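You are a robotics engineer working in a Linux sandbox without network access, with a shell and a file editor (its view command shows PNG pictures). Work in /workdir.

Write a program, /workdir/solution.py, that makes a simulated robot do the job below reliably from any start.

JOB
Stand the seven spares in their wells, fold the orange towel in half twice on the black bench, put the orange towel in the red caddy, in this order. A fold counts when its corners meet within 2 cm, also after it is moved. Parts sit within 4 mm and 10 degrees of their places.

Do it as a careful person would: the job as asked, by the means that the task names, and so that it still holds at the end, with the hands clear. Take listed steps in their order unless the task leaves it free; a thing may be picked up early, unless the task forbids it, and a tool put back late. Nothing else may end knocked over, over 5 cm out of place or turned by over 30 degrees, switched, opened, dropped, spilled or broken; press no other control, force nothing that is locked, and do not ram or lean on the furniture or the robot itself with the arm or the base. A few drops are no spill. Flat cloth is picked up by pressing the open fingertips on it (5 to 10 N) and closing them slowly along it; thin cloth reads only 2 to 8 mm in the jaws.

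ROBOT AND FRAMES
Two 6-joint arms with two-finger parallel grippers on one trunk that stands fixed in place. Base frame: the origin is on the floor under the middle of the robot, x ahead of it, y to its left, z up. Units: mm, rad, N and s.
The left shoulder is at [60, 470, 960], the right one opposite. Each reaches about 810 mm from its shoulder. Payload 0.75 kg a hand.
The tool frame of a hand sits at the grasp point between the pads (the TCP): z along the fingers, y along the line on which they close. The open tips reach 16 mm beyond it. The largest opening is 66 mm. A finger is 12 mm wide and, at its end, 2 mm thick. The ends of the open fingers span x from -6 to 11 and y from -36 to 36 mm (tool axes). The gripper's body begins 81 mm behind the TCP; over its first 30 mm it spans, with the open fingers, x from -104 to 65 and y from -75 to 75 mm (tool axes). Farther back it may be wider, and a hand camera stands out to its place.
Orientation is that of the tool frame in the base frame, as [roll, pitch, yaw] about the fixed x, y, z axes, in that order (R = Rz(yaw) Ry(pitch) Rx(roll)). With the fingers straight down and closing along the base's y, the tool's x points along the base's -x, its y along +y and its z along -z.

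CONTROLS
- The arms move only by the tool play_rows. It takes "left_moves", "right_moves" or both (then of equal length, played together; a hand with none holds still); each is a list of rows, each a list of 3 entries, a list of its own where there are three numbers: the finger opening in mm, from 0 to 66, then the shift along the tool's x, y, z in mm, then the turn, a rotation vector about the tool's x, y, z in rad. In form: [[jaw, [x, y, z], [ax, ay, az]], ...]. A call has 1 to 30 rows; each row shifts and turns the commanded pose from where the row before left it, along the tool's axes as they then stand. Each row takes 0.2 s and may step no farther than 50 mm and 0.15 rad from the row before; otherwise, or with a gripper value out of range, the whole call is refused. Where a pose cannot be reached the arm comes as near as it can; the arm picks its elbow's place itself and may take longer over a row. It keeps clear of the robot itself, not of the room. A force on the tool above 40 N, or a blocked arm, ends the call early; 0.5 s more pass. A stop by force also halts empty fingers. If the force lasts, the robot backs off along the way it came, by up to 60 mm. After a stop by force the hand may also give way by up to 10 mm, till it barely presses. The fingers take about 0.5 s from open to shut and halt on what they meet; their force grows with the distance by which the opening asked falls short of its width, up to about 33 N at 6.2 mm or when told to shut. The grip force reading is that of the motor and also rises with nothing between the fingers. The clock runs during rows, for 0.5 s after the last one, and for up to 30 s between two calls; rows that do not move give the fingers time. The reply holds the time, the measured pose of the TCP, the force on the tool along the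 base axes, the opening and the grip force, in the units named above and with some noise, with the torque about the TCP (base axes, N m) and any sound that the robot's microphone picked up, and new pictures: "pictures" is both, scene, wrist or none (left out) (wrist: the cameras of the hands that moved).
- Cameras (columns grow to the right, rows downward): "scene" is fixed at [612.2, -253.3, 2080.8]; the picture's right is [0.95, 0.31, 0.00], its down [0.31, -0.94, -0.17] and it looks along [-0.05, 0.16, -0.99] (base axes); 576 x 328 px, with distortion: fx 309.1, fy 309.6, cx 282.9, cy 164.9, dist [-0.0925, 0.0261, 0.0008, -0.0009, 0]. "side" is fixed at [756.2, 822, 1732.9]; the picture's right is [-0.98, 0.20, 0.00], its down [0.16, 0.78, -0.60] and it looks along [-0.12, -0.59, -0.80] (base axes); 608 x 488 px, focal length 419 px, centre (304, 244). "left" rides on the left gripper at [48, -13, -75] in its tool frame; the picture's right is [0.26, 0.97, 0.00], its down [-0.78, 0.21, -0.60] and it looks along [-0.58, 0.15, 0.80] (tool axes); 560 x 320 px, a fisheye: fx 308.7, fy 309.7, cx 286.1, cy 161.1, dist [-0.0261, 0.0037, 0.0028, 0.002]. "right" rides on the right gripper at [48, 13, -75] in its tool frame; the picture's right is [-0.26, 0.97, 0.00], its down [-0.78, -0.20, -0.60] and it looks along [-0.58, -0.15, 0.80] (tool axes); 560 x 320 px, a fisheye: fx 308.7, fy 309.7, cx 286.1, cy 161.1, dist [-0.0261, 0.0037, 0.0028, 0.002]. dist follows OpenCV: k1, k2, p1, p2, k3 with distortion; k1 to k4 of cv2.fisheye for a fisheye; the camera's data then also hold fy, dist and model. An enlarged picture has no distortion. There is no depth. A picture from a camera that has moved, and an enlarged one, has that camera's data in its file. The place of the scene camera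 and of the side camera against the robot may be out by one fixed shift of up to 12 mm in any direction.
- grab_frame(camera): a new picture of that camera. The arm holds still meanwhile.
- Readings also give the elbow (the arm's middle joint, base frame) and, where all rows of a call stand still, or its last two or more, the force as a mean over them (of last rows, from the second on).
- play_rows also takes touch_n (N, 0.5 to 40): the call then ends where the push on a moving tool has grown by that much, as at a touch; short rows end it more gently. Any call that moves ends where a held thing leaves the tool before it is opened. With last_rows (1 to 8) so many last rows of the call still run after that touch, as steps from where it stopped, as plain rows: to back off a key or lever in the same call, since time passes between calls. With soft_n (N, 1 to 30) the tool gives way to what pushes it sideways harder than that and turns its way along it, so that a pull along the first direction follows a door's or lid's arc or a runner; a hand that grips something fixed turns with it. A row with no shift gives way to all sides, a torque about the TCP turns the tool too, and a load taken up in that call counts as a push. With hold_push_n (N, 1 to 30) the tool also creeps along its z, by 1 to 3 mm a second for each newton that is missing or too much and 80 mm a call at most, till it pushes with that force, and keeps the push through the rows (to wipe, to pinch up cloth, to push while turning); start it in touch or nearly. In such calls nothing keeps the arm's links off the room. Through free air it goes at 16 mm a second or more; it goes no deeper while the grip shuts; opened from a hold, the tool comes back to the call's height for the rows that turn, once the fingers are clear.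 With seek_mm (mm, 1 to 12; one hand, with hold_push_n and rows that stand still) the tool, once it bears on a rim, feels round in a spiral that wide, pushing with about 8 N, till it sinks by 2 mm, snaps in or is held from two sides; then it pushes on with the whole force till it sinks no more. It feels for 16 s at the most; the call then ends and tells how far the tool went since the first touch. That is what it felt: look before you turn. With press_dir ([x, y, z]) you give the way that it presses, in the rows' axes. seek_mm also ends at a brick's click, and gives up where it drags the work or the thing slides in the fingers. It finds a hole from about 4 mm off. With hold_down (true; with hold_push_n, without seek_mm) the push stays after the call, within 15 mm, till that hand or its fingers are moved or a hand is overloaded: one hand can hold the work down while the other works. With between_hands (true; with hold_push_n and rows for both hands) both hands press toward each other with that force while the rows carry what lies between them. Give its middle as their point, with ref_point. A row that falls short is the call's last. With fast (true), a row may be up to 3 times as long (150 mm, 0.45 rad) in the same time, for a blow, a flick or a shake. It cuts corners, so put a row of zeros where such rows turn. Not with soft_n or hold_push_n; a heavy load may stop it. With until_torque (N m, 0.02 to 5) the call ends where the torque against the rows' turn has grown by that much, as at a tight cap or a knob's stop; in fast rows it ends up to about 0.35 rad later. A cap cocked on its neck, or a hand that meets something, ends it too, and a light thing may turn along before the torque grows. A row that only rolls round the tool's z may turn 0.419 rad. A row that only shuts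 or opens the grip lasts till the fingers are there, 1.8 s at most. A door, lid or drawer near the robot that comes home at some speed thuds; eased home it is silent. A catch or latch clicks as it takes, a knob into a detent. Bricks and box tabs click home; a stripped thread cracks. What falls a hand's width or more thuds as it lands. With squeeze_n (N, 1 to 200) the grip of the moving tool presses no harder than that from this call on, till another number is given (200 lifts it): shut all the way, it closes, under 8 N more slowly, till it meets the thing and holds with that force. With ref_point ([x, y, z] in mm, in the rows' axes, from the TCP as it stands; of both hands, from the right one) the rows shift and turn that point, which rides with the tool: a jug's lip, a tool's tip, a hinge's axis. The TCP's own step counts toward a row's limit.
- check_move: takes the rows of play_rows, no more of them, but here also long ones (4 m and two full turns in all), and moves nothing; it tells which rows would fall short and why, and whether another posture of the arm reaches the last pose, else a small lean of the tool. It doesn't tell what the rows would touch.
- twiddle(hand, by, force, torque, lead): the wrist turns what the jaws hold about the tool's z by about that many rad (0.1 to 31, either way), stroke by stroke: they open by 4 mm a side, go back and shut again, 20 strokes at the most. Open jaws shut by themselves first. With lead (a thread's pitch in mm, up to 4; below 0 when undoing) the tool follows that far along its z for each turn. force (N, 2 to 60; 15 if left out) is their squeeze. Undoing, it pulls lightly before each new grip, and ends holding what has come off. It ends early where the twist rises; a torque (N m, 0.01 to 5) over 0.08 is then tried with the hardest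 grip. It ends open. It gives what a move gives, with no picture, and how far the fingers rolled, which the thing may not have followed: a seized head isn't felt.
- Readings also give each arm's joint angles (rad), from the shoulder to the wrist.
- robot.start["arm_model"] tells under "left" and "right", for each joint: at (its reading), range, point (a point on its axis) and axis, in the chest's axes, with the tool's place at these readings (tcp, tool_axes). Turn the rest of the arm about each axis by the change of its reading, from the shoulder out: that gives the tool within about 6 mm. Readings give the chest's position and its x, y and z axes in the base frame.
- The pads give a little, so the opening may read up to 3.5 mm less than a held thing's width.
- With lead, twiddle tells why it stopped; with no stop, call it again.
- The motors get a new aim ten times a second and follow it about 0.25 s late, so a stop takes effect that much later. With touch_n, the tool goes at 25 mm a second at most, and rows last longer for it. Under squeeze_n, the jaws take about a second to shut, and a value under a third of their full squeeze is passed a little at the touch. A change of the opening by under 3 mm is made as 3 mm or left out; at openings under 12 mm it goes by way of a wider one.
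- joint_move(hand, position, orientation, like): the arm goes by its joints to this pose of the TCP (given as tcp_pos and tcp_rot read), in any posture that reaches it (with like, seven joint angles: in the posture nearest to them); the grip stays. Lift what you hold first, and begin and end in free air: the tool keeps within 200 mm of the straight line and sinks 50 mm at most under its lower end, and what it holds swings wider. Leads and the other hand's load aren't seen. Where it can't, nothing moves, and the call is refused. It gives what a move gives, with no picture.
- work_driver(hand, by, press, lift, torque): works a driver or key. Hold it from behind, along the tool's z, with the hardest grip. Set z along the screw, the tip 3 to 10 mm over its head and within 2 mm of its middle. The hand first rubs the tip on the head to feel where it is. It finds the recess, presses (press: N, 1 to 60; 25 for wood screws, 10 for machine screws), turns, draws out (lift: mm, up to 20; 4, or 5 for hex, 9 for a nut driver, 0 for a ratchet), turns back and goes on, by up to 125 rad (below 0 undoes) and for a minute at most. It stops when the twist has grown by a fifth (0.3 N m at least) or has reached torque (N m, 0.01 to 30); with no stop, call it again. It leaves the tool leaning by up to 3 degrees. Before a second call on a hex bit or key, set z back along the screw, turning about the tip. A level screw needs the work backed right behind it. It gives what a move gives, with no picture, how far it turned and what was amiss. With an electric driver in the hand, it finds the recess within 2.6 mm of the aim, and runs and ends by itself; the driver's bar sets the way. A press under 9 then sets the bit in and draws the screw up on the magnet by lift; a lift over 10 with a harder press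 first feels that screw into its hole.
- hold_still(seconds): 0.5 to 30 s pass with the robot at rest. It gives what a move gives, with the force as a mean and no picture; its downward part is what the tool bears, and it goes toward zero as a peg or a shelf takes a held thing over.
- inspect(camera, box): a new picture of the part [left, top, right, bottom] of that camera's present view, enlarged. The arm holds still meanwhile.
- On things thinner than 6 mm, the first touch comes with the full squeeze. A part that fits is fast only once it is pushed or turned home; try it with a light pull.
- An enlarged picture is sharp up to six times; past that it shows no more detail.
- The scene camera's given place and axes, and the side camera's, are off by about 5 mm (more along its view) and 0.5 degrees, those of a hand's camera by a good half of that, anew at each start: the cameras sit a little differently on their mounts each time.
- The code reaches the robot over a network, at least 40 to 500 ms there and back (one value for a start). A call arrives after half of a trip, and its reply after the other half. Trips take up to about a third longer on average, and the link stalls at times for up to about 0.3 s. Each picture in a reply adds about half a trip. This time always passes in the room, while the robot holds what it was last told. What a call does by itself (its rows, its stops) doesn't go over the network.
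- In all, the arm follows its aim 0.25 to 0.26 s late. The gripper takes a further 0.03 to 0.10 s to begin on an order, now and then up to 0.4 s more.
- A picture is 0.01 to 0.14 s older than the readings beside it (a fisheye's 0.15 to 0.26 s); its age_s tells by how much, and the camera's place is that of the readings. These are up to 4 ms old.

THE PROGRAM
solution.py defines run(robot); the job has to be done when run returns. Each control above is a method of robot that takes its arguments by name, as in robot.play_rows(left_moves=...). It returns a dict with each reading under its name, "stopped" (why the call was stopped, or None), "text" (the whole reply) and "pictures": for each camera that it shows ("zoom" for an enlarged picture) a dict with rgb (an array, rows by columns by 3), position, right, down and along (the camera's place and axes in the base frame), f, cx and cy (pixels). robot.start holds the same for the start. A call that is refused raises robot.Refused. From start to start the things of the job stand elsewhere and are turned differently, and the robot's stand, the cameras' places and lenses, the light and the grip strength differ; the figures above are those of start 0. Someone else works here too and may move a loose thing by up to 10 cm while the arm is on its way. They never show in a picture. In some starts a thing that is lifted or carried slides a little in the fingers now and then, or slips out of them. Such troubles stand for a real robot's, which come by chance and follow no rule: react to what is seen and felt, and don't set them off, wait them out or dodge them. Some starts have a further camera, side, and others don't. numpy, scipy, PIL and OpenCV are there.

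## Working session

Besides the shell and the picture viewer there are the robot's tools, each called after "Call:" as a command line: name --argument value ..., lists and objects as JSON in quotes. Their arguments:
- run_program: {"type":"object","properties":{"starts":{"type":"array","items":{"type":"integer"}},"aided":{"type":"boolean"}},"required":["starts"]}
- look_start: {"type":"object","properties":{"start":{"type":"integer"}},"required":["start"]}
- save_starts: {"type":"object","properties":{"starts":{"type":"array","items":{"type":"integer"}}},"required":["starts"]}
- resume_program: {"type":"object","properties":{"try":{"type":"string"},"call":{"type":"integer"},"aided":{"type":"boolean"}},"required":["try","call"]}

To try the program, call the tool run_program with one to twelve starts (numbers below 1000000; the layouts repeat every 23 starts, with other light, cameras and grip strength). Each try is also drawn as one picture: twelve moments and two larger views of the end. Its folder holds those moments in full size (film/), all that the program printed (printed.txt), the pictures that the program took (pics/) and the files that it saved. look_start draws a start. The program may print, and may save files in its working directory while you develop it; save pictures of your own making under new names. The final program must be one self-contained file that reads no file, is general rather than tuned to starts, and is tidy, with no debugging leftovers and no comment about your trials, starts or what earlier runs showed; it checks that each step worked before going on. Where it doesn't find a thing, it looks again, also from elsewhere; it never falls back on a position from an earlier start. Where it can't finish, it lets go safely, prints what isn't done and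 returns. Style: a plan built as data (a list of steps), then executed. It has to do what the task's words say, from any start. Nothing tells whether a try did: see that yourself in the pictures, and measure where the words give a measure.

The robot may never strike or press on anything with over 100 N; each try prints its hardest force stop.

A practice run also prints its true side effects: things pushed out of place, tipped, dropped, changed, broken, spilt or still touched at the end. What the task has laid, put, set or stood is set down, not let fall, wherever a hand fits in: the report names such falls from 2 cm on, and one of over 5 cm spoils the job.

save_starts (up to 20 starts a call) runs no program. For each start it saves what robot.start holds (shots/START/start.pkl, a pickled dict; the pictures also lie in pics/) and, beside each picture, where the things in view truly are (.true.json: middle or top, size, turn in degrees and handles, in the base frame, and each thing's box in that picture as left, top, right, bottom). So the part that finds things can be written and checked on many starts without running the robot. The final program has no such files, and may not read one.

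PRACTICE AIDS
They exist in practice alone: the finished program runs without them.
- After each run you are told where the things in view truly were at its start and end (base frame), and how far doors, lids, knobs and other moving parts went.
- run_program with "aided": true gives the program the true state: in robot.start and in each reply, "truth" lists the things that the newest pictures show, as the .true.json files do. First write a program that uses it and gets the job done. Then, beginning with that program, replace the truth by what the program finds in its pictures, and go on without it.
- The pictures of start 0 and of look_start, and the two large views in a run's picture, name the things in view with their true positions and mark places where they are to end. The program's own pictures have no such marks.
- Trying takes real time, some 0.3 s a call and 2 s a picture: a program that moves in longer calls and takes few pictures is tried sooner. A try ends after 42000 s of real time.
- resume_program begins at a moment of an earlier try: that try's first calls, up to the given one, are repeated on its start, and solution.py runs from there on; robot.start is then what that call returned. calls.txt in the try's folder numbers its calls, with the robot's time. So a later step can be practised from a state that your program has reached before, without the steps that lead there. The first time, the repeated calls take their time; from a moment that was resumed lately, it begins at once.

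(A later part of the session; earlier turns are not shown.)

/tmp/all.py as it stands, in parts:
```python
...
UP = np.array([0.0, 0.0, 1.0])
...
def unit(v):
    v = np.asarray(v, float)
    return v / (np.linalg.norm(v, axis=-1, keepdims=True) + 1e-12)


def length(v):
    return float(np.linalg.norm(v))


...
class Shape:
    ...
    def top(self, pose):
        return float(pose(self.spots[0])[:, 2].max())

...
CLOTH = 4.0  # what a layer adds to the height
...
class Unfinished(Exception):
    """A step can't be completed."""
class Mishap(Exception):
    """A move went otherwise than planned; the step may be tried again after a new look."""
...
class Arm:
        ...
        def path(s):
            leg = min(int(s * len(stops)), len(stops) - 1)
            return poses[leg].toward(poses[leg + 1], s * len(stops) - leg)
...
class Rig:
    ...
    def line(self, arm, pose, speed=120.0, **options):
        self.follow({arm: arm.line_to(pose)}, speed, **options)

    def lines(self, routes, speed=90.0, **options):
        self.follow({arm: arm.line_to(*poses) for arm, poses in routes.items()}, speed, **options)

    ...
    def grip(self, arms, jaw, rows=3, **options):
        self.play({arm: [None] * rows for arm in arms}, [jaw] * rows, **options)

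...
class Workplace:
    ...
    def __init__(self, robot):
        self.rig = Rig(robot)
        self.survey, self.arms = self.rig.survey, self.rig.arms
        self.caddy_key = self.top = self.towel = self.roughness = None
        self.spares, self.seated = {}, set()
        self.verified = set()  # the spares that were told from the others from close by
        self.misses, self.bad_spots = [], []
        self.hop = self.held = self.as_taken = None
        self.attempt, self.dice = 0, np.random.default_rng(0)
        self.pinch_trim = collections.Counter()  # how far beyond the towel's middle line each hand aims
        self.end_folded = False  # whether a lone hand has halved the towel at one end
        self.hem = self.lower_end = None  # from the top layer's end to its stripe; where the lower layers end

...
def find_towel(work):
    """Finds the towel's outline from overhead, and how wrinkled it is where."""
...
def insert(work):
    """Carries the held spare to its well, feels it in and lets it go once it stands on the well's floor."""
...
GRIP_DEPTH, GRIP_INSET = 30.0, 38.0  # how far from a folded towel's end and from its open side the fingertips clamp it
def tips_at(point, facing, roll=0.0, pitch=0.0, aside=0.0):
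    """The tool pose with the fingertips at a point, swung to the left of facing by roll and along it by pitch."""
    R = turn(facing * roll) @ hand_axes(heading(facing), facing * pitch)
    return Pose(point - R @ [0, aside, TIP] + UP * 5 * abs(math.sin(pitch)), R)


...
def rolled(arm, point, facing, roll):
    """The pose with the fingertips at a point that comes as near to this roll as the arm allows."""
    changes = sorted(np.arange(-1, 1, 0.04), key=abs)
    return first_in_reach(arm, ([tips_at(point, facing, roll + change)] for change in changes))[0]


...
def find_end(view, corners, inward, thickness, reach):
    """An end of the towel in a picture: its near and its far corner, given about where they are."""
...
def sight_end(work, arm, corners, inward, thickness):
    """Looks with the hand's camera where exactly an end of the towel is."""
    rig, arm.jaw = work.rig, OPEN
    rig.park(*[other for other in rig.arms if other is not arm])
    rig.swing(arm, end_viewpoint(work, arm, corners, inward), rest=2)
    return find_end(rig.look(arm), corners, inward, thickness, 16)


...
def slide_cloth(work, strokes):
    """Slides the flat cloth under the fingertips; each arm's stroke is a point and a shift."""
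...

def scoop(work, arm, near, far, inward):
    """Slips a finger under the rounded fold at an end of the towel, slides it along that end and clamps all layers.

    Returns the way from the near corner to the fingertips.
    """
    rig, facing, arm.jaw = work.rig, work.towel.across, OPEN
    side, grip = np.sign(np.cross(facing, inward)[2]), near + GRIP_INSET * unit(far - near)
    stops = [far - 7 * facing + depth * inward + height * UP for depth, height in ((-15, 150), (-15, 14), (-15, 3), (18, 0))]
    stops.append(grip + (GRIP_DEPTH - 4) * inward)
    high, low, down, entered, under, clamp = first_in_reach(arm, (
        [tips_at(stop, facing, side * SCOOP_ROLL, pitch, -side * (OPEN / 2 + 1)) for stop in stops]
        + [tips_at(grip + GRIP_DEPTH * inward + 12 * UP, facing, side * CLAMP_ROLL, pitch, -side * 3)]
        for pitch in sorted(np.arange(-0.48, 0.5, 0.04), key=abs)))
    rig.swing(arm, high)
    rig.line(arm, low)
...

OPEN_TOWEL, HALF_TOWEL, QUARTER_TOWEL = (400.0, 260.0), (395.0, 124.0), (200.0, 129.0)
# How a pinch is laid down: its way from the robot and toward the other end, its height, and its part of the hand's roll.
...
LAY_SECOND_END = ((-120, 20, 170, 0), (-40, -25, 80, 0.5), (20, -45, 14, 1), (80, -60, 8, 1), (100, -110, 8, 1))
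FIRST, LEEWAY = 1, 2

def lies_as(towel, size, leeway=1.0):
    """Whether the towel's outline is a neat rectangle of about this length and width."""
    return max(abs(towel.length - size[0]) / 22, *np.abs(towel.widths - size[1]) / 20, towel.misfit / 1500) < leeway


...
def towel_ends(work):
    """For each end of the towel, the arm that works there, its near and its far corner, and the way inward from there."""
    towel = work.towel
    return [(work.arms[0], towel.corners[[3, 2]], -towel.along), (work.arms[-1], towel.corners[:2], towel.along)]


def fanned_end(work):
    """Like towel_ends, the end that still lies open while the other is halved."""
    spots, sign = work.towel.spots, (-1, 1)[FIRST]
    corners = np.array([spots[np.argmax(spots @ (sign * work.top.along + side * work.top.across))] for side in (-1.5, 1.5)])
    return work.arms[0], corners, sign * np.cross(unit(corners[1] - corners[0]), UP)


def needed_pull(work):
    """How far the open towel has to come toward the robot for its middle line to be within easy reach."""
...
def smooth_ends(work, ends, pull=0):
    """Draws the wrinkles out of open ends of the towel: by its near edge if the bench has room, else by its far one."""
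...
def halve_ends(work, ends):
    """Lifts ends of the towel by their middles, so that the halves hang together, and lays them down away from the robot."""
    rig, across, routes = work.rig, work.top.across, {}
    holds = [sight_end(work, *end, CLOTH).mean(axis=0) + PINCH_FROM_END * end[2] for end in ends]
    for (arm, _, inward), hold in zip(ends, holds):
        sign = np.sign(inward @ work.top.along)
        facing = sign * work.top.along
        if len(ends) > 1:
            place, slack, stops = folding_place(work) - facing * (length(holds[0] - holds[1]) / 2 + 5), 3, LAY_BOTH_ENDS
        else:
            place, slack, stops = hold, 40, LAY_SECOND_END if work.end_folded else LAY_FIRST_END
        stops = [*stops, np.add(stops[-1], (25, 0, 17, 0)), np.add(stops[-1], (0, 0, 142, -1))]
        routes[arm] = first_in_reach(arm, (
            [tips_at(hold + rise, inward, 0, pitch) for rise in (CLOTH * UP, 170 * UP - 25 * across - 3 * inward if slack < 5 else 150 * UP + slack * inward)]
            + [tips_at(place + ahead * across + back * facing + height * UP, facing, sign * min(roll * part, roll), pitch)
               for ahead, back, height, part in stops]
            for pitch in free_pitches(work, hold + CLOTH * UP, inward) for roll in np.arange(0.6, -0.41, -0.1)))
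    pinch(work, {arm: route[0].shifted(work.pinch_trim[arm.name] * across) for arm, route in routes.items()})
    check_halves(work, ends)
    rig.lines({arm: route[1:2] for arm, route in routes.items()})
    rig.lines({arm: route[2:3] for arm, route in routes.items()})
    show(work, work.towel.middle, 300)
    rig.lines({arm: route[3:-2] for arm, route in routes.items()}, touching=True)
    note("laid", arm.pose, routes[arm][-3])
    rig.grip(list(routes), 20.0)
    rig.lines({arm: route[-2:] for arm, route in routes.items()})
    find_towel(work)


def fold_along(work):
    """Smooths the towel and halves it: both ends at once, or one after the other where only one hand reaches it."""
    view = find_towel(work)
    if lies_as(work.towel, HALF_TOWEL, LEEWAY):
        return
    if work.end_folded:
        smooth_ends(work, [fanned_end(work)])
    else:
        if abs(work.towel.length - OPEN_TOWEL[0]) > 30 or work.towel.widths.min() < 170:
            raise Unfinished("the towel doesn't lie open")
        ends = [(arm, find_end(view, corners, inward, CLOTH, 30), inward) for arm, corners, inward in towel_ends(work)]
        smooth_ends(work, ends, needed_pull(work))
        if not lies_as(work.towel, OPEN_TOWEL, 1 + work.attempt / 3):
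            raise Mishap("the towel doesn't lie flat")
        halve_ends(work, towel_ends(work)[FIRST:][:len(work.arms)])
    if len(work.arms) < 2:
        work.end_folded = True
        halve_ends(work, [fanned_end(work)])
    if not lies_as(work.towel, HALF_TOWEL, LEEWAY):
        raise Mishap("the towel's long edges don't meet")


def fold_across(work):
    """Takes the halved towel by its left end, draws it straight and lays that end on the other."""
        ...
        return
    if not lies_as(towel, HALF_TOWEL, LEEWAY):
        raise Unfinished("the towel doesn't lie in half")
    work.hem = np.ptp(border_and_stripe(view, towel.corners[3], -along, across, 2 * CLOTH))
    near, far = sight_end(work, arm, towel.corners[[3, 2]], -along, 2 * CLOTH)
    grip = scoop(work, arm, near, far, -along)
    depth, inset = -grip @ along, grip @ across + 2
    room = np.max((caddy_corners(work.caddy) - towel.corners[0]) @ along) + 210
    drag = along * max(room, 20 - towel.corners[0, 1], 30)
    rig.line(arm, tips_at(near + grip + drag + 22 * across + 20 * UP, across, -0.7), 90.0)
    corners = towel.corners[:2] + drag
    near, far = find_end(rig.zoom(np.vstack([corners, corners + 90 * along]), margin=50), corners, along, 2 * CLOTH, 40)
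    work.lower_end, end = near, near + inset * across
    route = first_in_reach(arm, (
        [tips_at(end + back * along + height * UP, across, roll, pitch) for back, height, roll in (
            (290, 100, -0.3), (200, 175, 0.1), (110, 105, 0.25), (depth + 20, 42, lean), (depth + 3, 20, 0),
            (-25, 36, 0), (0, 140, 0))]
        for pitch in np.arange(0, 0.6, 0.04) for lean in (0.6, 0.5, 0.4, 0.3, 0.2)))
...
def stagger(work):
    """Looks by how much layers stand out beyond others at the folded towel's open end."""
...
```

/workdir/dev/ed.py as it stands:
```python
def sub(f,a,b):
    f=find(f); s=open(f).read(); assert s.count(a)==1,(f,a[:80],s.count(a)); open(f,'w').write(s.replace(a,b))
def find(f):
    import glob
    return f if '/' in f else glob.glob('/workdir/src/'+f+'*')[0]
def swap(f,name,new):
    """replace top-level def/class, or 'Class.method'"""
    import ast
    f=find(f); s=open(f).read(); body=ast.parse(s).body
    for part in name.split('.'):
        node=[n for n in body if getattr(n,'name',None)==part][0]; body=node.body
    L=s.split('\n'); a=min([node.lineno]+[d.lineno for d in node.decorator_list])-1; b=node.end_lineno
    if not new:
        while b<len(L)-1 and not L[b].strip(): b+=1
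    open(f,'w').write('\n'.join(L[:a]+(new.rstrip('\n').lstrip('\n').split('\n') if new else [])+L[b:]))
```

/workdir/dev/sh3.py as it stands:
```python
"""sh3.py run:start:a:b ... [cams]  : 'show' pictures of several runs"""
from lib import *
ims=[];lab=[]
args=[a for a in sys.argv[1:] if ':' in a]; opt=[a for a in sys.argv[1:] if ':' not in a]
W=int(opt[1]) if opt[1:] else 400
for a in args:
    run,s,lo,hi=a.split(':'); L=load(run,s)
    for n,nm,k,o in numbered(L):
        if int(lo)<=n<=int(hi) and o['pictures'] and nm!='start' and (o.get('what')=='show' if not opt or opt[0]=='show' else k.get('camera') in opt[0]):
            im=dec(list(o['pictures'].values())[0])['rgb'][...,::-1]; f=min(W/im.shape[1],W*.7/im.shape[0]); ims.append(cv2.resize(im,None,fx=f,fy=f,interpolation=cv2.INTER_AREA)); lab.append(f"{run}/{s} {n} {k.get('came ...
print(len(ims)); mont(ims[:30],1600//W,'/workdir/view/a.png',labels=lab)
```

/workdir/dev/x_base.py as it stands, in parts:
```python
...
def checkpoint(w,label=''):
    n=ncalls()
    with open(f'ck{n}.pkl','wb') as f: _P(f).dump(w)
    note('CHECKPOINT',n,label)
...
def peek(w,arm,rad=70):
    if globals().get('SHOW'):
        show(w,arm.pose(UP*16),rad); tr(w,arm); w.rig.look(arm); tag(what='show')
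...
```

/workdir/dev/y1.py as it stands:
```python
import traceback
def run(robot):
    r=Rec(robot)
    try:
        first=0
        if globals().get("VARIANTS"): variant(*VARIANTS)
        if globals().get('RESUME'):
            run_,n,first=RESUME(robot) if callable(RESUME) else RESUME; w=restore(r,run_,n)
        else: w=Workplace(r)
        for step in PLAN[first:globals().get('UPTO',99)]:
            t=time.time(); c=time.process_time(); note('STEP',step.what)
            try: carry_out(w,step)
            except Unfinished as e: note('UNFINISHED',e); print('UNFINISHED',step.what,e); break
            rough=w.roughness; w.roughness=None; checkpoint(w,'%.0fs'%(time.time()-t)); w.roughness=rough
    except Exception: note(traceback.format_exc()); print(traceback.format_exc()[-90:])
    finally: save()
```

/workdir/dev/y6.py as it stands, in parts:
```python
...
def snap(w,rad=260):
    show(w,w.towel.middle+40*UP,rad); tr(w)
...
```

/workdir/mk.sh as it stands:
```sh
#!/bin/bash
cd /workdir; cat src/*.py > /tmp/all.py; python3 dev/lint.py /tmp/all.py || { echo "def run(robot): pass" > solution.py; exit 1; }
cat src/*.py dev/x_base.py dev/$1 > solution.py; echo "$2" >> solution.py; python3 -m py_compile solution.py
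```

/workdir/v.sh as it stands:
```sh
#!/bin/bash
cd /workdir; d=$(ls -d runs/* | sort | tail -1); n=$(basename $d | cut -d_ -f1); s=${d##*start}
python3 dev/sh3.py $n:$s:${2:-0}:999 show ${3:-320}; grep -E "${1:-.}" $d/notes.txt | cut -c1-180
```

View /workdir/view/a.png

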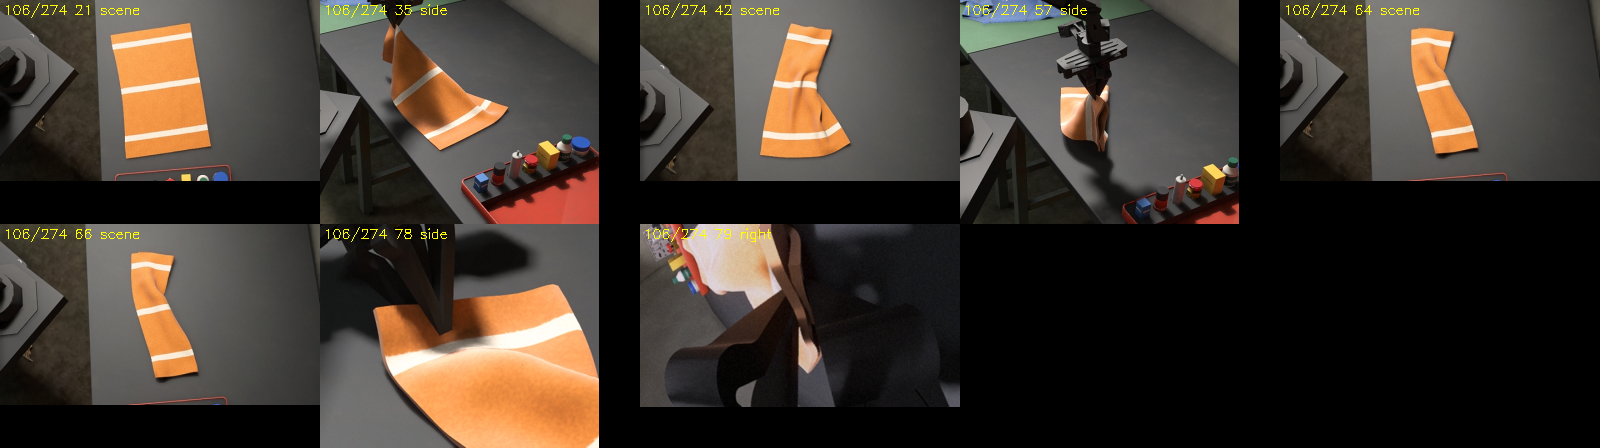

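```bash
cd /workdir && python3 - <<'E'
import sys; sys.path.insert(0,'dev')
from ed import *
sub('/workdir/dev/y6.py','def run(robot):','''def expS(w,arm):
    for sign,side,inset,out,ahead in STROKES:
        t=w.towel; o=sign*t.along; c=t.spots[np.argmax(t.spots@(o+side*t.across))]
        slide_cloth(w,{arm:(c-22*o-side*inset*t.across+2*CLOTH*UP,out*o+ahead*t.across)})
        find_towel(w)
def run(robot):''')
E
./mk.sh y6.py "SHOW=2;RESUME=('106_start274',373,12);EXP='expS';STROKES=[(1,1,24,70,0),(-1,1,24,50,0),(1,1,24,50,20),(-1,1,24,50,0)]"
```

```text
(no output)
```

Call:
resume_program --try "106_start274" --call 373 --aided true

```text
start 274: the program ran to its end; ended at 826 s after 49 calls; force stops 0; side effects: none; picture: runs/107_start274/film.png
truly, at the start (base frame, mm): grease pot middle [592.0, -853.0, 771.0], turned -93.0 degrees; small descaler bottle middle [698.0, -532.0, 789.0], turned -75.0 degrees; yellow thermostat carton middle [566.0, -739.0, 782.0], turned -38.0 degrees; drain valve middle [485.0, -598.0, 775.0], turned -102.0 degrees; anode rod middle [396.0, -545.0, 796.0], turned -165.0 degrees; sealant stick middle [651.0, -728.0, 783.0], turned -132.0 degrees; blue lamp carton middle [400.0, -626.0, 775.0], turned 73.0 degrees; orange towel middle [299.0, -833.0, 752.0], its own corners [[68.0, -889.0, 750.0], [250.0, -1063.0, 752.0], [525.0, -773.0, 750.0], [349.0, -605.0, 750.0]], 97% lying open; black bench top [370.0, -971.0, 747.0], turned -138.0 degrees; red caddy top [-14.0, -1137.0, 751.0], turned -138.0 degrees; red caddy middle [13.0, -1113.0, 762.0], turned -138.0 degrees
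truly, at the end (base frame, mm): grease pot middle [187.0, -1141.0, 775.0], turned -157.0 degrees; small descaler bottle middle [152.0, -1103.0, 793.0], turned -154.0 degrees; yellow thermostat carton middle [120.0, -1067.0, 786.0], turned -139.0 degrees; drain valve middle [88.0, -1033.0, 779.0], turned -167.0 degrees; anode rod middle [58.0, -999.0, 800.0], turned 132.0 degrees; sealant stick middle [29.0, -967.0, 787.0], turned 179.0 degrees; blue lamp carton middle [0.0, -934.0, 779.0], turned 44.0 degrees; orange towel middle [311.0, -871.0, 754.0], its own corners [[150.0, -988.0, 765.0], [166.0, -969.0, 750.0], [400.0, -681.0, 750.0], [389.0, -679.0, 756.0]], 50% lying open; black bench top [370.0, -971.0, 747.0], turned -138.0 degrees; red caddy top [-14.0, -1137.0, 751.0], turned -138.0 degrees
```

```bash
cd /workdir && ./v.sh "TRUE|MISHAP|UNFIN|imbal|reach|stagger|STEP|\] towel|Error"
```

```text
5
[375] towel [  148.4  -949.6   243.8 -1037.    463.4  -719.8   387.3  -621.8] 395.69 [128.4 118.8] 4416.00
[375] TRUE ((159 -946 14) (172 -932 1) (427 -666 1) (410 -653 1)) 0.45 gaps (19 21 368 386 388 367)
[386] towel [  148.9  -947.5   244.4 -1033.5   480.   -718.2   389.9  -628. ] 396.83 [128.  126.2] 3200.00
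[386] TRUE ((159 -947 15) (172 -932 1) (427 -665 1) (409 -647 4)) 0.46 gaps (20 25 369 391 389 371)
[399] towel [  138.2  -976.4   230.4 -1064.9   468.9  -742.1   378.7  -650. ] 403.43 [126.7 127.2] 1912.00
[399] TRUE ((150 -978 11) (170 -952 1) (409 -675 1) (384 -667 4)) 0.48 gaps (33 26 366 389 399 356)
[410] towel [  145.7  -958.2   238.  -1049.5   488.5  -735.8   399.7  -648.8] 400.86 [129.1 123.8] 1288.00
[410] TRUE ((160 -965 15) (170 -952 1) (408 -675 1) (410 -659 5)) 0.48 gaps (16 16 365 395 382 379)
[422] towel [  140.4  -985.1   228.8 -1073.1   483.1  -756.7   382.9  -670.2] 401.73 [123.8 132.3] 8.00
[422] TRUE ((150 -988 16) (166 -969 1) (400 -681 1) (389 -679 7)) 0.50 gaps (25 11 371 391 396 366)
```

View /workdir/view/a.png

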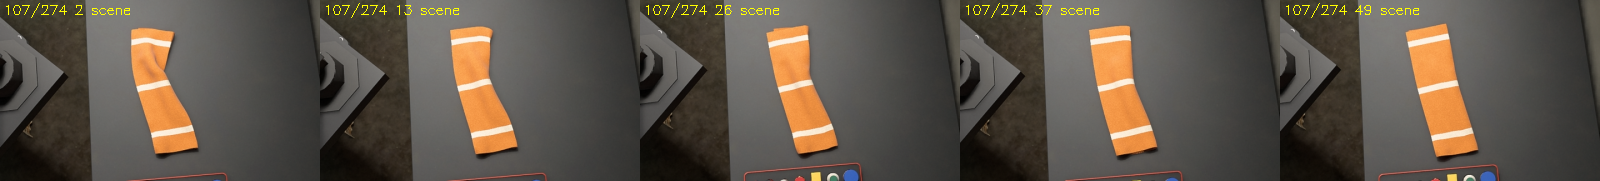

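```bash
cd /workdir && python3 - <<'E'
import sys; sys.path.insert(0,'dev')
from ed import *
sub('90','''    drag = along * max(room, 20 - towel.corners[0, 1], 30)
    rig.line(arm, tips_at(near + grip + drag + 22 * across + 20 * UP, across, -0.7), 90.0)''','''    drag = along * max(room, (20 - towel.corners[0, 1]) * (len(work.arms) > 1), 30)
    rig.line(arm, rolled(arm, near + grip + drag + 22 * across + 20 * UP, across, -0.7), 90.0)
    peek(work, arm, 300)''')
sub('/workdir/dev/y6.py','''        find_towel(w)
def run''','''        find_towel(w)
    w.roughness=None; checkpoint(w); fold_across(w); stagger(w); w.roughness=None; checkpoint(w)
def run''')
E
./mk.sh y6.py "SHOW=2;RESUME=('106_start274',373,12);EXP='expS';STROKES=[(1,1,24,40,20),(-1,1,24,50,0),(1,1,24,50,20),(-1,1,24,50,0)]"
```

```text
(no output)
```

Call:
resume_program --try "106_start274" --call 373 --aided true

```text
start 274: the program ran to its end; ended at 886 s after 80 calls; force stops 0; side effects: none; picture: runs/108_start274/film.png
truly, at the start (base frame, mm): grease pot middle [592.0, -853.0, 771.0], turned -93.0 degrees; small descaler bottle middle [698.0, -532.0, 789.0], turned -75.0 degrees; yellow thermostat carton middle [566.0, -739.0, 782.0], turned -38.0 degrees; drain valve middle [485.0, -598.0, 775.0], turned -102.0 degrees; anode rod middle [396.0, -545.0, 796.0], turned -165.0 degrees; sealant stick middle [651.0, -728.0, 783.0], turned -132.0 degrees; blue lamp carton middle [400.0, -626.0, 775.0], turned 73.0 degrees; orange towel middle [299.0, -833.0, 752.0], its own corners [[68.0, -889.0, 750.0], [250.0, -1063.0, 752.0], [525.0, -773.0, 750.0], [349.0, -605.0, 750.0]], 97% lying open; black bench top [370.0, -971.0, 747.0], turned -138.0 degrees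; red caddy top [-14.0, -1137.0, 751.0], turned -138.0 degrees; red caddy middle [13.0, -1113.0, 762.0], turned -138.0 degrees
truly, at the end (base frame, mm): grease pot middle [187.0, -1141.0, 775.0], turned -157.0 degrees; small descaler bottle middle [152.0, -1103.0, 793.0], turned -154.0 degrees; yellow thermostat carton middle [120.0, -1067.0, 786.0], turned -139.0 degrees; drain valve middle [88.0, -1033.0, 779.0], turned -167.0 degrees; anode rod middle [58.0, -999.0, 800.0], turned 132.0 degrees; sealant stick middle [29.0, -967.0, 787.0], turned 179.0 degrees; blue lamp carton middle [0.0, -934.0, 779.0], turned 44.0 degrees; orange towel middle [376.0, -770.0, 760.0], its own corners [[268.0, -812.0, 751.0], [272.0, -793.0, 750.0], [273.0, -791.0, 767.0], [272.0, -789.0, 760.0]], 28% lying open; black bench top [370.0, -971.0, 747.0], turned -138.0 degrees; red caddy top [-14.0, -1137.0, 751.0], turned -138.0 degrees
```

```bash
cd /workdir && ./v.sh "TRUE|MISHAP|UNFIN|imbal|reach|stagger|STEP|\] towel|Error|CHECK"
```

```text
14
[375] towel [  148.8  -948.9   243.3 -1037.7   463.3  -719.6   387.6  -621.7] 395.84 [128.5 118.4] 4380.00
[375] TRUE ((159 -946 14) (172 -932 1) (427 -666 1) (410 -653 1)) 0.45 gaps (19 21 368 386 388 367)
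[386] towel [  148.7  -947.9   240.4 -1035.2   478.3  -734.6   389.3  -625.7] 392.66 [125.9 136.9] 4376.00
[386] TRUE ((159 -946 14) (172 -932 1) (427 -666 1) (412 -655 6)) 0.46 gaps (19 19 368 386 388 367)
[399] towel [  140.   -975.4   233.6 -1053.7   474.1  -738.4   391.9  -637.5] 408.92 [121.8 126.4] 3144.00
[399] TRUE ((154 -971 4) (171 -939 1) (421 -669 1) (393 -667 6)) 0.47 gaps (36 28 368 387 403 351)
[410] towel [  144.8  -963.8   232.6 -1037.2   483.   -731.9   402.3  -652. ] 399.62 [114.5 113.2] 1980.00
[410] TRUE ((160 -963 5) (171 -939 1) (421 -669 1) (414 -664 7)) 0.45 gaps (26 9 368 392 393 367)
[422] towel [  129.2  -989.2   226.2 -1064.5   473.6  -753.7   397.4  -665.2] 408.89 [122.8 115. ] 1732.00
[422] TRUE ((149 -991 4) (163 -956 1) (409 -678 1) (392 -686 7)) 0.47 gaps (38 19 371 390 407 354)
[422] CHECKPOINT 422 
[424] towel [  129.3  -989.1   226.2 -1064.4   473.9  -753.9   397.2  -665.2] 408.74 [122.7 115.4] 1720.00
[424] TRUE ((149 -991 4) (163 -956 1) (409 -678 1) (392 -686 7)) 0.47 gaps (38 19 371 390 407 354)
[451] towel [ 249.1 -798.1  343.3 -894.9  488.1 -751.   400.9 -651.3] 207.65 [135.1 132.2] 120.00
[451] TRUE ((268 -812 2) (272 -793 1) (273 -791 18) (272 -789 11)) 0.28 gaps (19 2 2 23 22 4)
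[453] towel [ 248.9 -797.9  343.3 -894.8  488.  -751.   401.  -651.5] 207.59 [135.3 132. ] 128.00
[453] TRUE ((268 -812 2) (272 -793 1) (273 -791 18) (272 -789 11)) 0.28 gaps (19 2 2 23 22 4)
[453] stagger 4.50 -0.46
[453] CHECKPOINT 453 
```

View /workdir/view/a.png

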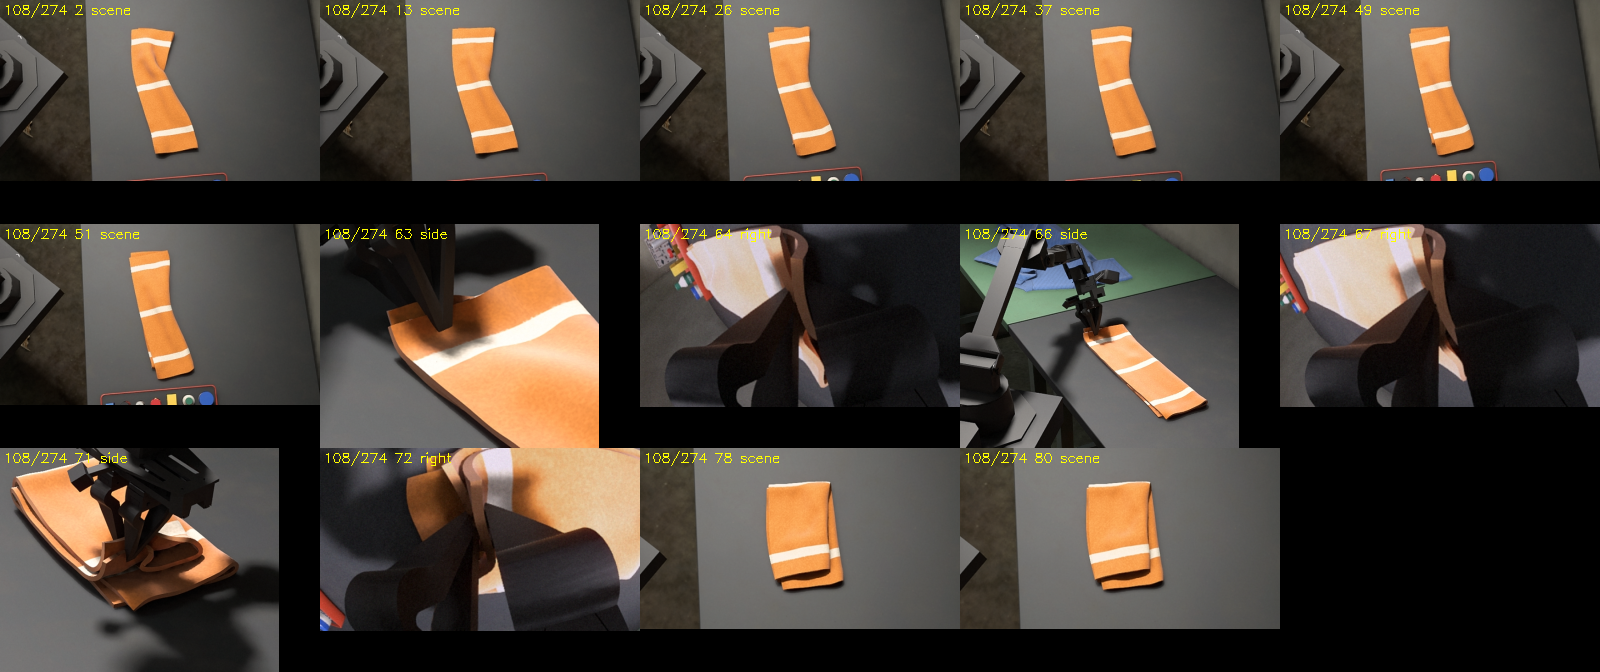

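```bash
cd /workdir && ./mk.sh y6.py "SHOW=2;RESUME=('106_start274',373,12);EXP='expS';STROKES=[];LEEWAY=5"
```

```text
(no output)
```

Call:
resume_program --try "106_start274" --call 373 --aided true

```text
start 274: the program ran to its end; ended at 763 s after 31 calls; force stops 0; side effects: none; picture: runs/109_start274/film.png
truly, at the start (base frame, mm): grease pot middle [592.0, -853.0, 771.0], turned -93.0 degrees; small descaler bottle middle [698.0, -532.0, 789.0], turned -75.0 degrees; yellow thermostat carton middle [566.0, -739.0, 782.0], turned -38.0 degrees; drain valve middle [485.0, -598.0, 775.0], turned -102.0 degrees; anode rod middle [396.0, -545.0, 796.0], turned -165.0 degrees; sealant stick middle [651.0, -728.0, 783.0], turned -132.0 degrees; blue lamp carton middle [400.0, -626.0, 775.0], turned 73.0 degrees; orange towel middle [299.0, -833.0, 752.0], its own corners [[68.0, -889.0, 750.0], [250.0, -1063.0, 752.0], [525.0, -773.0, 750.0], [349.0, -605.0, 750.0]], 97% lying open; black bench top [370.0, -971.0, 747.0], turned -138.0 degrees; red caddy top [-14.0, -1137.0, 751.0], turned -138.0 degrees; red caddy middle [13.0, -1113.0, 762.0], turned -138.0 degrees
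truly, at the end (base frame, mm): grease pot middle [187.0, -1141.0, 775.0], turned -157.0 degrees; small descaler bottle middle [152.0, -1103.0, 793.0], turned -154.0 degrees; yellow thermostat carton middle [120.0, -1067.0, 786.0], turned -139.0 degrees; drain valve middle [88.0, -1033.0, 779.0], turned -167.0 degrees; anode rod middle [58.0, -999.0, 800.0], turned 132.0 degrees; sealant stick middle [29.0, -967.0, 787.0], turned 179.0 degrees; blue lamp carton middle [0.0, -934.0, 779.0], turned 44.0 degrees; orange towel middle [352.0, -757.0, 762.0], its own corners [[244.0, -797.0, 753.0], [247.0, -801.0, 750.0], [268.0, -783.0, 783.0], [250.0, -778.0, 777.0]], 29% lying open; black bench top [370.0, -971.0, 747.0], turned -138.0 degrees; red caddy top [-14.0, -1137.0, 751.0], turned -138.0 degrees
in expS
    w.roughness=None; checkpoint(w); fold_across(w); stagger(w); w.roughness=None; checkpoint(w)
                                     ~~~~~~~~~~~^^^
  File "solution.py", line 2601, in fold_across
    raise Mishap("the towel's ends don't meet")
<run_path>.Mishap: the towel's ends don't meet
```

```bash
cd /workdir && ./v.sh "TRUE|true|MISHAP|UNFIN|imbal|reach|stagger|STEP|\] towel|Error|CHECK"
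```

```text
9
[375] towel [  148.8  -948.9   243.3 -1037.7   463.3  -719.6   387.6  -621.7] 395.84 [128.5 118.4] 4380.00
[375] TRUE ((159 -946 14) (172 -932 1) (427 -666 1) (410 -653 1)) 0.45 gaps (19 21 368 386 388 367)
[375] CHECKPOINT 375 
[377] towel [  148.6  -949.3   243.6 -1037.2   463.5  -719.9   387.7  -621.4] 395.86 [128.4 118.8] 4408.00
[377] TRUE ((159 -946 14) (172 -932 1) (427 -666 1) (410 -653 1)) 0.45 gaps (19 21 368 386 388 367)
[389] true in tool ((70 -244 263) (67 -221 258) (22 5 -12) (38 1 -19)) 5.40
[392] true in tool ((106 -264 254) (101 -264 258) (23 5 -13) (39 0 -18)) 5.00
[397] true in tool ((37 -45 34) (33 -47 37) (22 5 -12) (38 -3 -14)) 5.00
[404] towel [ 215.5 -773.4  326.2 -894.3  459.8 -750.2  370.7 -636.5] 201.53 [163.9 143.6] 768.00
[404] TRUE ((244 -797 4) (247 -801 1) (268 -783 34) (250 -778 28)) 0.29 gaps (5 19 28 20 28 23)
    w.roughness=None; checkpoint(w); fold_across(w); stagger(w); w.roughness=None; checkpoint(w)
```

View /workdir/view/a.png

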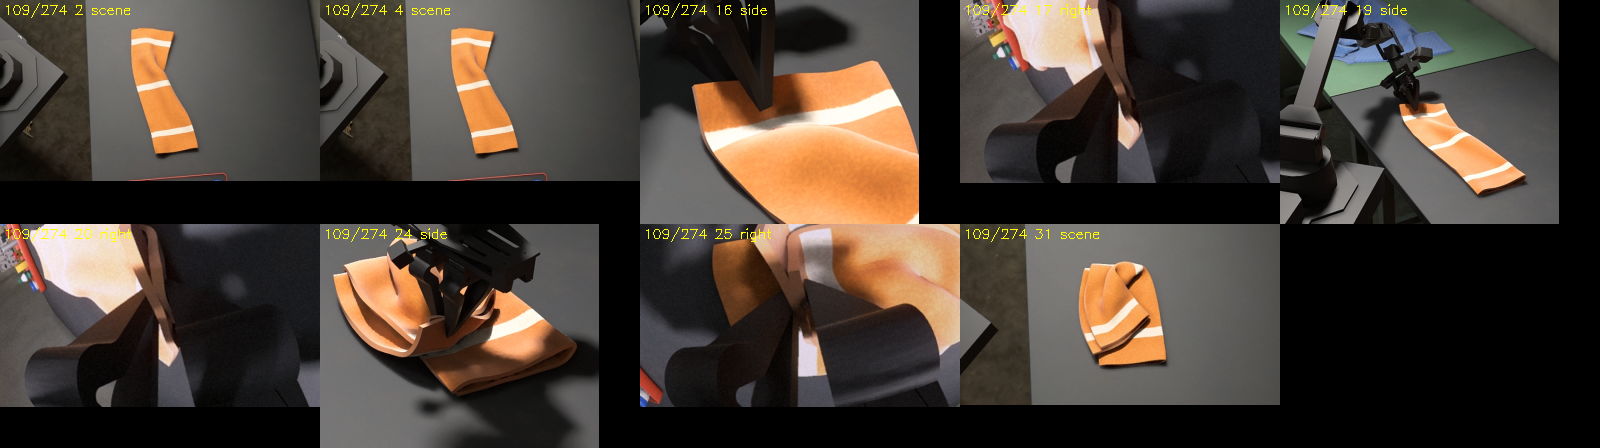

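```bash
cd /workdir && python3 - <<'E'
import sys; sys.path.insert(0,'dev')
from ed import *
sub('88','def scoop(work, arm, near, far, inward):','def scoop(work, arm, near, far, inward, inset=GRIP_INSET):')
sub('88','near + GRIP_INSET * unit(far - near)','near + inset * unit(far - near)')
sub('/workdir/dev/y6.py','''def run''','''def expT(w,arm):
    t=w.towel; rig=w.rig; along,across=t.along,t.across
    near,far=sight_end(w,arm,t.corners[[3,2]],-along,2*CLOTH)
    g=near+scoop(w,arm,near,far,-along,length(far-near)-FROM_FOLD)
    for out,ahead,h,roll in ROUTE:
        rig.lines({arm:[rolled(arm,g+out*along+ahead*across+h*UP,across,-roll)]},70.,touching=True); snap(w,300)
    rig.grip([arm],30.)
    rig.lines({arm:[rolled(arm,g+(out+50)*along+ahead*across+h*UP,across,-r) for h,r in((25,.6),(130,.2))]},70.)
    find_towel(w); w.roughness=None; checkpoint(w); globals().update(peek=lambda *a:0); fold_across(w); stagger(w); w.roughness=None; checkpoint(w)
def run''')
E
./mk.sh y6.py "SHOW=2;RESUME=('106_start274',373,12);EXP='expT';FROM_FOLD=28;ROUTE=[(10,0,70,.7),(90,30,70,.7),(105,75,12,.8)];LEEWAY=5"
```

```text
(no output)
```

Call:
resume_program --try "106_start274" --call 373 --aided true

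```text
start 274: the program ran to its end; ended at 763 s after 31 calls; force stops 0; side effects: none; picture: runs/110_start274/film.png
truly, at the start (base frame, mm): grease pot middle [592.0, -853.0, 771.0], turned -93.0 degrees; small descaler bottle middle [698.0, -532.0, 789.0], turned -75.0 degrees; yellow thermostat carton middle [566.0, -739.0, 782.0], turned -38.0 degrees; drain valve middle [485.0, -598.0, 775.0], turned -102.0 degrees; anode rod middle [396.0, -545.0, 796.0], turned -165.0 degrees; sealant stick middle [651.0, -728.0, 783.0], turned -132.0 degrees; blue lamp carton middle [400.0, -626.0, 775.0], turned 73.0 degrees; orange towel middle [299.0, -833.0, 752.0], its own corners [[68.0, -889.0, 750.0], [250.0, -1063.0, 752.0], [525.0, -773.0, 750.0], [349.0, -605.0, 750.0]], 97% lying open; black bench top [370.0, -971.0, 747.0], turned -138.0 degrees; red caddy top [-14.0, -1137.0, 751.0], turned -138.0 degrees; red caddy middle [13.0, -1113.0, 762.0], turned -138.0 degrees
truly, at the end (base frame, mm): grease pot middle [187.0, -1141.0, 775.0], turned -157.0 degrees; small descaler bottle middle [152.0, -1103.0, 793.0], turned -154.0 degrees; yellow thermostat carton middle [120.0, -1067.0, 786.0], turned -139.0 degrees; drain valve middle [88.0, -1033.0, 779.0], turned -167.0 degrees; anode rod middle [58.0, -999.0, 800.0], turned 132.0 degrees; sealant stick middle [29.0, -967.0, 787.0], turned 179.0 degrees; blue lamp carton middle [0.0, -934.0, 779.0], turned 44.0 degrees; orange towel middle [406.0, -775.0, 756.0], its own corners [[219.0, -851.0, 752.0], [219.0, -859.0, 750.0], [539.0, -627.0, 750.0], [533.0, -609.0, 752.0]], 47% lying open; black bench top [370.0, -971.0, 747.0], turned -138.0 degrees; red caddy top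 [-14.0, -1137.0, 751.0], turned -138.0 degrees
h in sorted(np.arange(-0.48, 0.5, 0.04), key=abs)))
        ^^^^^^^^^^^^^^^^^^^^^^^^^^^^^^^^^^^^^^^^^^^^^^^^^^^^^^^^^^^
  File "solution.py", line 2272, in first_in_reach
    raise Mishap(f"the towel is out of the {arm.name} arm's reach")
<run_path>.Mishap: the towel is out of the right arm's reach
```

```bash
cd /workdir && ./v.sh "TRUE|true \(|MISHAP|UNFIN|imbal|reach|stagger|STEP|\] towel|Error|Mishap:" 3
```

```text
7
[375] towel [  148.8  -948.9   243.3 -1037.7   463.3  -719.6   387.6  -621.7] 395.84 [128.5 118.4] 4380.00
[375] TRUE ((159 -946 14) (172 -932 1) (427 -666 1) (410 -653 1)) 0.45 gaps (19 21 368 386 388 367)
[390] true ((160 -938 14) (172 -932 1) (439 -672 36) (432 -659 43)) 0.42 gaps (13 15 373 390 385 377)
[392] true ((206 -868 3) (207 -875 1) (506 -626 36) (502 -611 43)) 0.46 gaps (7 16 389 392 385 396)
[394] true ((219 -851 3) (219 -859 1) (541 -631 8) (538 -617 25)) 0.47 gaps (8 14 395 396 390 400)
[399] towel [ 207.2 -849.9  286.8 -956.1  592.7 -678.9  517.7 -595.7] 406.88 [132.4 112. ] 684.00
[399] TRUE ((219 -851 3) (219 -859 1) (539 -627 1) (533 -609 3)) 0.47 gaps (8 19 395 396 391 401)
[401] towel [ 207.6 -849.5  286.7 -956.5  592.3 -678.6  517.8 -595.6] 406.81 [132.6 111.5] 652.00
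[401] TRUE ((219 -851 3) (219 -859 1) (539 -627 1) (533 -609 3)) 0.47 gaps (8 19 395 396 391 401)
[404] reach right 23 -0.09
    find_towel(w); w.roughness=None; checkpoint(w); globals().update(peek=lambda *a:0); fold_across(w); stagger(w); w.roughness=None; checkpoint(w)
    high, low, down, entered, under, clamp = first_in_reach(arm, (
  File "solution.py", line 2272, in first_in_reach
    raise Mishap(f"the towel is out of the {arm.name} arm's reach")
<run_path>.Mishap: the towel is out of the right arm's reach
```

View /workdir/view/a.png

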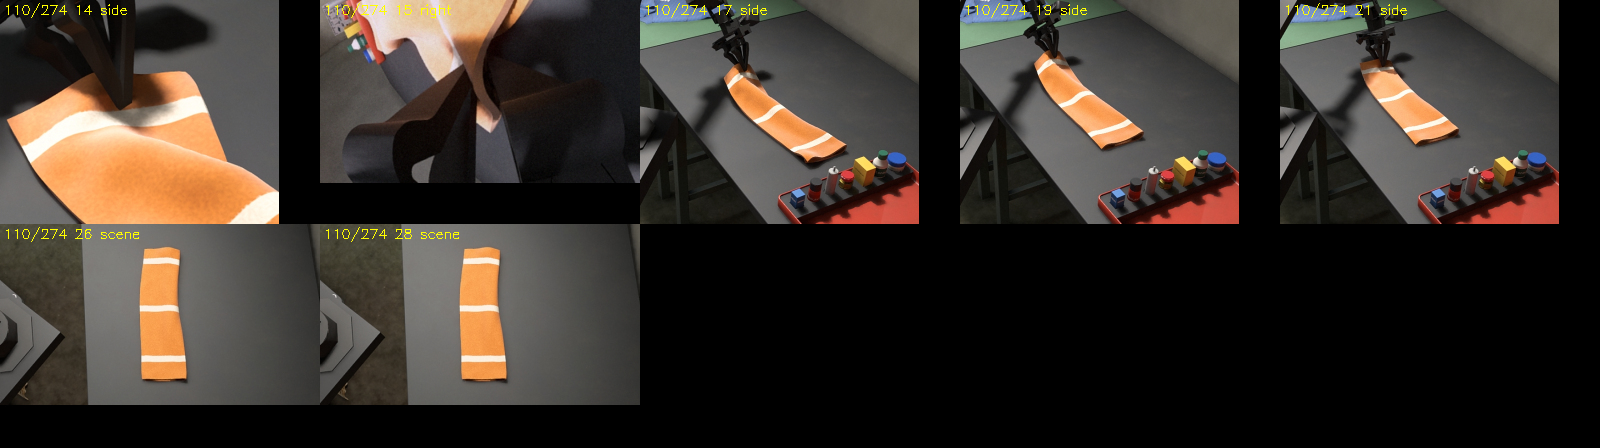

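```bash
cd /workdir && python3 - <<'E'
import sys; sys.path.insert(0,'dev')
from ed import *
sub('80','''self.end_folded = False  # whether a lone hand has halved the towel at one end''','''self.halved_ends = 0  # how many of the towel's ends a lone hand has halved''')
sub('90','LAY_SECOND_END if work.end_folded else','LAY_SECOND_END if work.halved_ends else')
swap('90','fanned_end','''
def fanned_end(work):
    """Like towel_ends, the right end, which still lies open while the left one is halved."""
    spots = work.towel.spots
    corners = np.array([spots[np.argmax(spots @ (side * work.top.across - work.top.along))] for side in (-1.5, 1.5)])
    return work.arms[0], corners, np.cross(UP, unit(corners[1] - corners[0]))
''')
swap('90','fold_along','''
def draw_straight(work):
    """Takes the halved towel by the fold at its left end and pulls the kinks out of it."""
    rig, arm, towel = work.rig, work.arms[0], work.towel
    near, far = sight_end(work, arm, towel.corners[[3, 2]], -towel.along, 2 * CLOTH)
    grip = near + scoop(work, arm, near, far, -towel.along, length(far - near) - 28)
    route = [rolled(arm, grip + out * towel.along + ahead * towel.across + height * UP, towel.across, -roll)
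             for out, ahead, height, roll in PULL]
    rig.lines({arm: route[:3]}, 70.0, touching=True)
    rig.grip([arm], 30.0)
    rig.lines({arm: route[3:]}, 70.0)
    find_towel(work)


def fold_along(work):
    """Smooths the towel and halves it: both ends at once, or one after the other where only one hand reaches it."""
    view, alone = find_towel(work), len(work.arms) < 2
    if lies_as(work.towel, HALF_TOWEL):
        return
    if work.halved_ends == 0:
        if abs(work.towel.length - OPEN_TOWEL[0]) > 30 or work.towel.widths.min() < 170:
            raise Unfinished("the towel doesn't lie open")
        ends = [(arm, find_end(view, corners, inward, CLOTH, 30), inward) for arm, corners, inward in towel_ends(work)]
        smooth_ends(work, ends, needed_pull(work))
        if not lies_as(work.towel, OPEN_TOWEL, 1 + work.attempt / 3):
            raise Mishap("the towel doesn't lie flat")
        halve_ends(work, towel_ends(work)[:len(work.arms)])
        work.halved_ends = int(alone)
    elif work.halved_ends == 1:
        smooth_ends(work, [fanned_end(work)])
    if work.halved_ends == 1:
        halve_ends(work, [fanned_end(work)])
        work.halved_ends = 2
    if alone:
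        draw_straight(work)
    if not lies_as(work.towel, HALF_TOWEL):
        raise Mishap("the towel's long edges don't meet")
''')
sub('90','HALF_TOWEL, LEEWAY','HALF_TOWEL')
sub('90','FIRST, LEEWAY = 1, 2','PULL = ((10, 0, 70, 0.7), (65, 5, 70, 0.7), (80, 45, 12, 0.8), (130, 45, 25, 0.6), (130, 45, 130, 0.2))')
E
./mk.sh y1.py "TRIES=2;SHOW=2;peek=lambda *a:0;RESUME=('098_start274',309,11);UPTO=14;LAY_FIRST_END=((-65,20,150,0),(5,10,80,.5),(70,5,14,1),(90,7,8,1));LAY_SECOND_END=((-80,35,155,0),(-10,0,80,.5),(55,-25,14,1),(90,-30,8,1))"
```

```text
(no output)
```

Call:
resume_program --try "098_start274" --call 309 --aided true

```text
start 274: the program ran to its end; ended at 800 s after 106 calls; force stops 0; side effects: none; picture: runs/111_start274/film.png
truly, at the start (base frame, mm): grease pot middle [592.0, -853.0, 771.0], turned -93.0 degrees; small descaler bottle middle [698.0, -532.0, 789.0], turned -75.0 degrees; yellow thermostat carton middle [566.0, -739.0, 782.0], turned -38.0 degrees; drain valve middle [485.0, -598.0, 775.0], turned -102.0 degrees; anode rod middle [396.0, -545.0, 796.0], turned -165.0 degrees; sealant stick middle [651.0, -728.0, 783.0], turned -132.0 degrees; blue lamp carton middle [400.0, -626.0, 775.0], turned 73.0 degrees; orange towel middle [299.0, -833.0, 752.0], its own corners [[68.0, -889.0, 750.0], [250.0, -1063.0, 752.0], [525.0, -773.0, 750.0], [349.0, -605.0, 750.0]], 97% lying open; black bench top [370.0, -971.0, 747.0], turned -138.0 degrees; red caddy top [-14.0, -1137.0, 751.0], turned -138.0 degrees; red caddy middle [13.0, -1113.0, 762.0], turned -138.0 degrees
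truly, at the end (base frame, mm): grease pot middle [187.0, -1141.0, 775.0], turned -157.0 degrees; small descaler bottle middle [152.0, -1103.0, 793.0], turned -154.0 degrees; yellow thermostat carton middle [120.0, -1067.0, 786.0], turned -139.0 degrees; drain valve middle [88.0, -1033.0, 779.0], turned -167.0 degrees; anode rod middle [58.0, -999.0, 800.0], turned 132.0 degrees; sealant stick middle [29.0, -967.0, 787.0], turned 179.0 degrees; blue lamp carton middle [0.0, -934.0, 779.0], turned 44.0 degrees; orange towel middle [342.0, -802.0, 763.0], its own corners [[232.0, -811.0, 750.0], [238.0, -823.0, 750.0], [249.0, -814.0, 785.0], [240.0, -821.0, 784.0]], 27% lying open; black bench top [370.0, -971.0, 747.0], turned -138.0 degrees; red caddy top [-14.0, -1137.0, 751.0], turned -138.0 degrees
While trying to fold the towel in half across: the towel's ends don't meet
UNFINISHED fold the towel in half across the towel doesn't lie in half
```

```bash
cd /workdir && ./v.sh "TRUE|MISHAP|UNFIN|imbal|reach|stagger|STEP|Error|Mishap:" 3
```

```text
9
[309] STEP fold the towel in half along its length
[313] TRUE ((68 -889 1) (250 -1063 3) (525 -773 1) (349 -605 1)) 0.97 gaps (252 243 400 400 471 469)
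[331] TRUE ((65 -883 1) (250 -1062 4) (525 -773 1) (336 -595 1)) 1.00 gaps (257 260 399 395 473 475)
[342] imbalance 2.85
[352] TRUE ((93 -859 1) (302 -1003 6) (437 -662 1) (423 -657 8)) 0.63 gaps (254 15 367 387 396 367)
[362] imbalance 1.38
[372] TRUE ((159 -934 1) (171 -934 1) (427 -671 1) (400 -670 1)) 0.44 gaps (12 27 367 357 375 349)
[389] TRUE ((178 -905 1) (186 -915 1) (482 -648 1) (474 -640 7)) 0.52 gaps (13 11 399 397 398 398)
[389] STEP fold the towel in half across
[391] TRUE ((178 -905 1) (186 -915 1) (482 -648 1) (474 -640 7)) 0.52 gaps (13 11 399 397 398 398)
[394] reach right 23 0.03
[412] TRUE ((232 -811 1) (238 -823 1) (249 -814 36) (240 -821 35)) 0.27 gaps (13 11 14 13 17 3)
[412] MISHAP fold the towel in half across the towel's ends don't meet
[415] TRUE ((232 -811 1) (238 -823 1) (249 -814 36) (240 -821 35)) 0.27 gaps (13 11 14 13 17 3)
[415] UNFINISHED the towel doesn't lie in half
```

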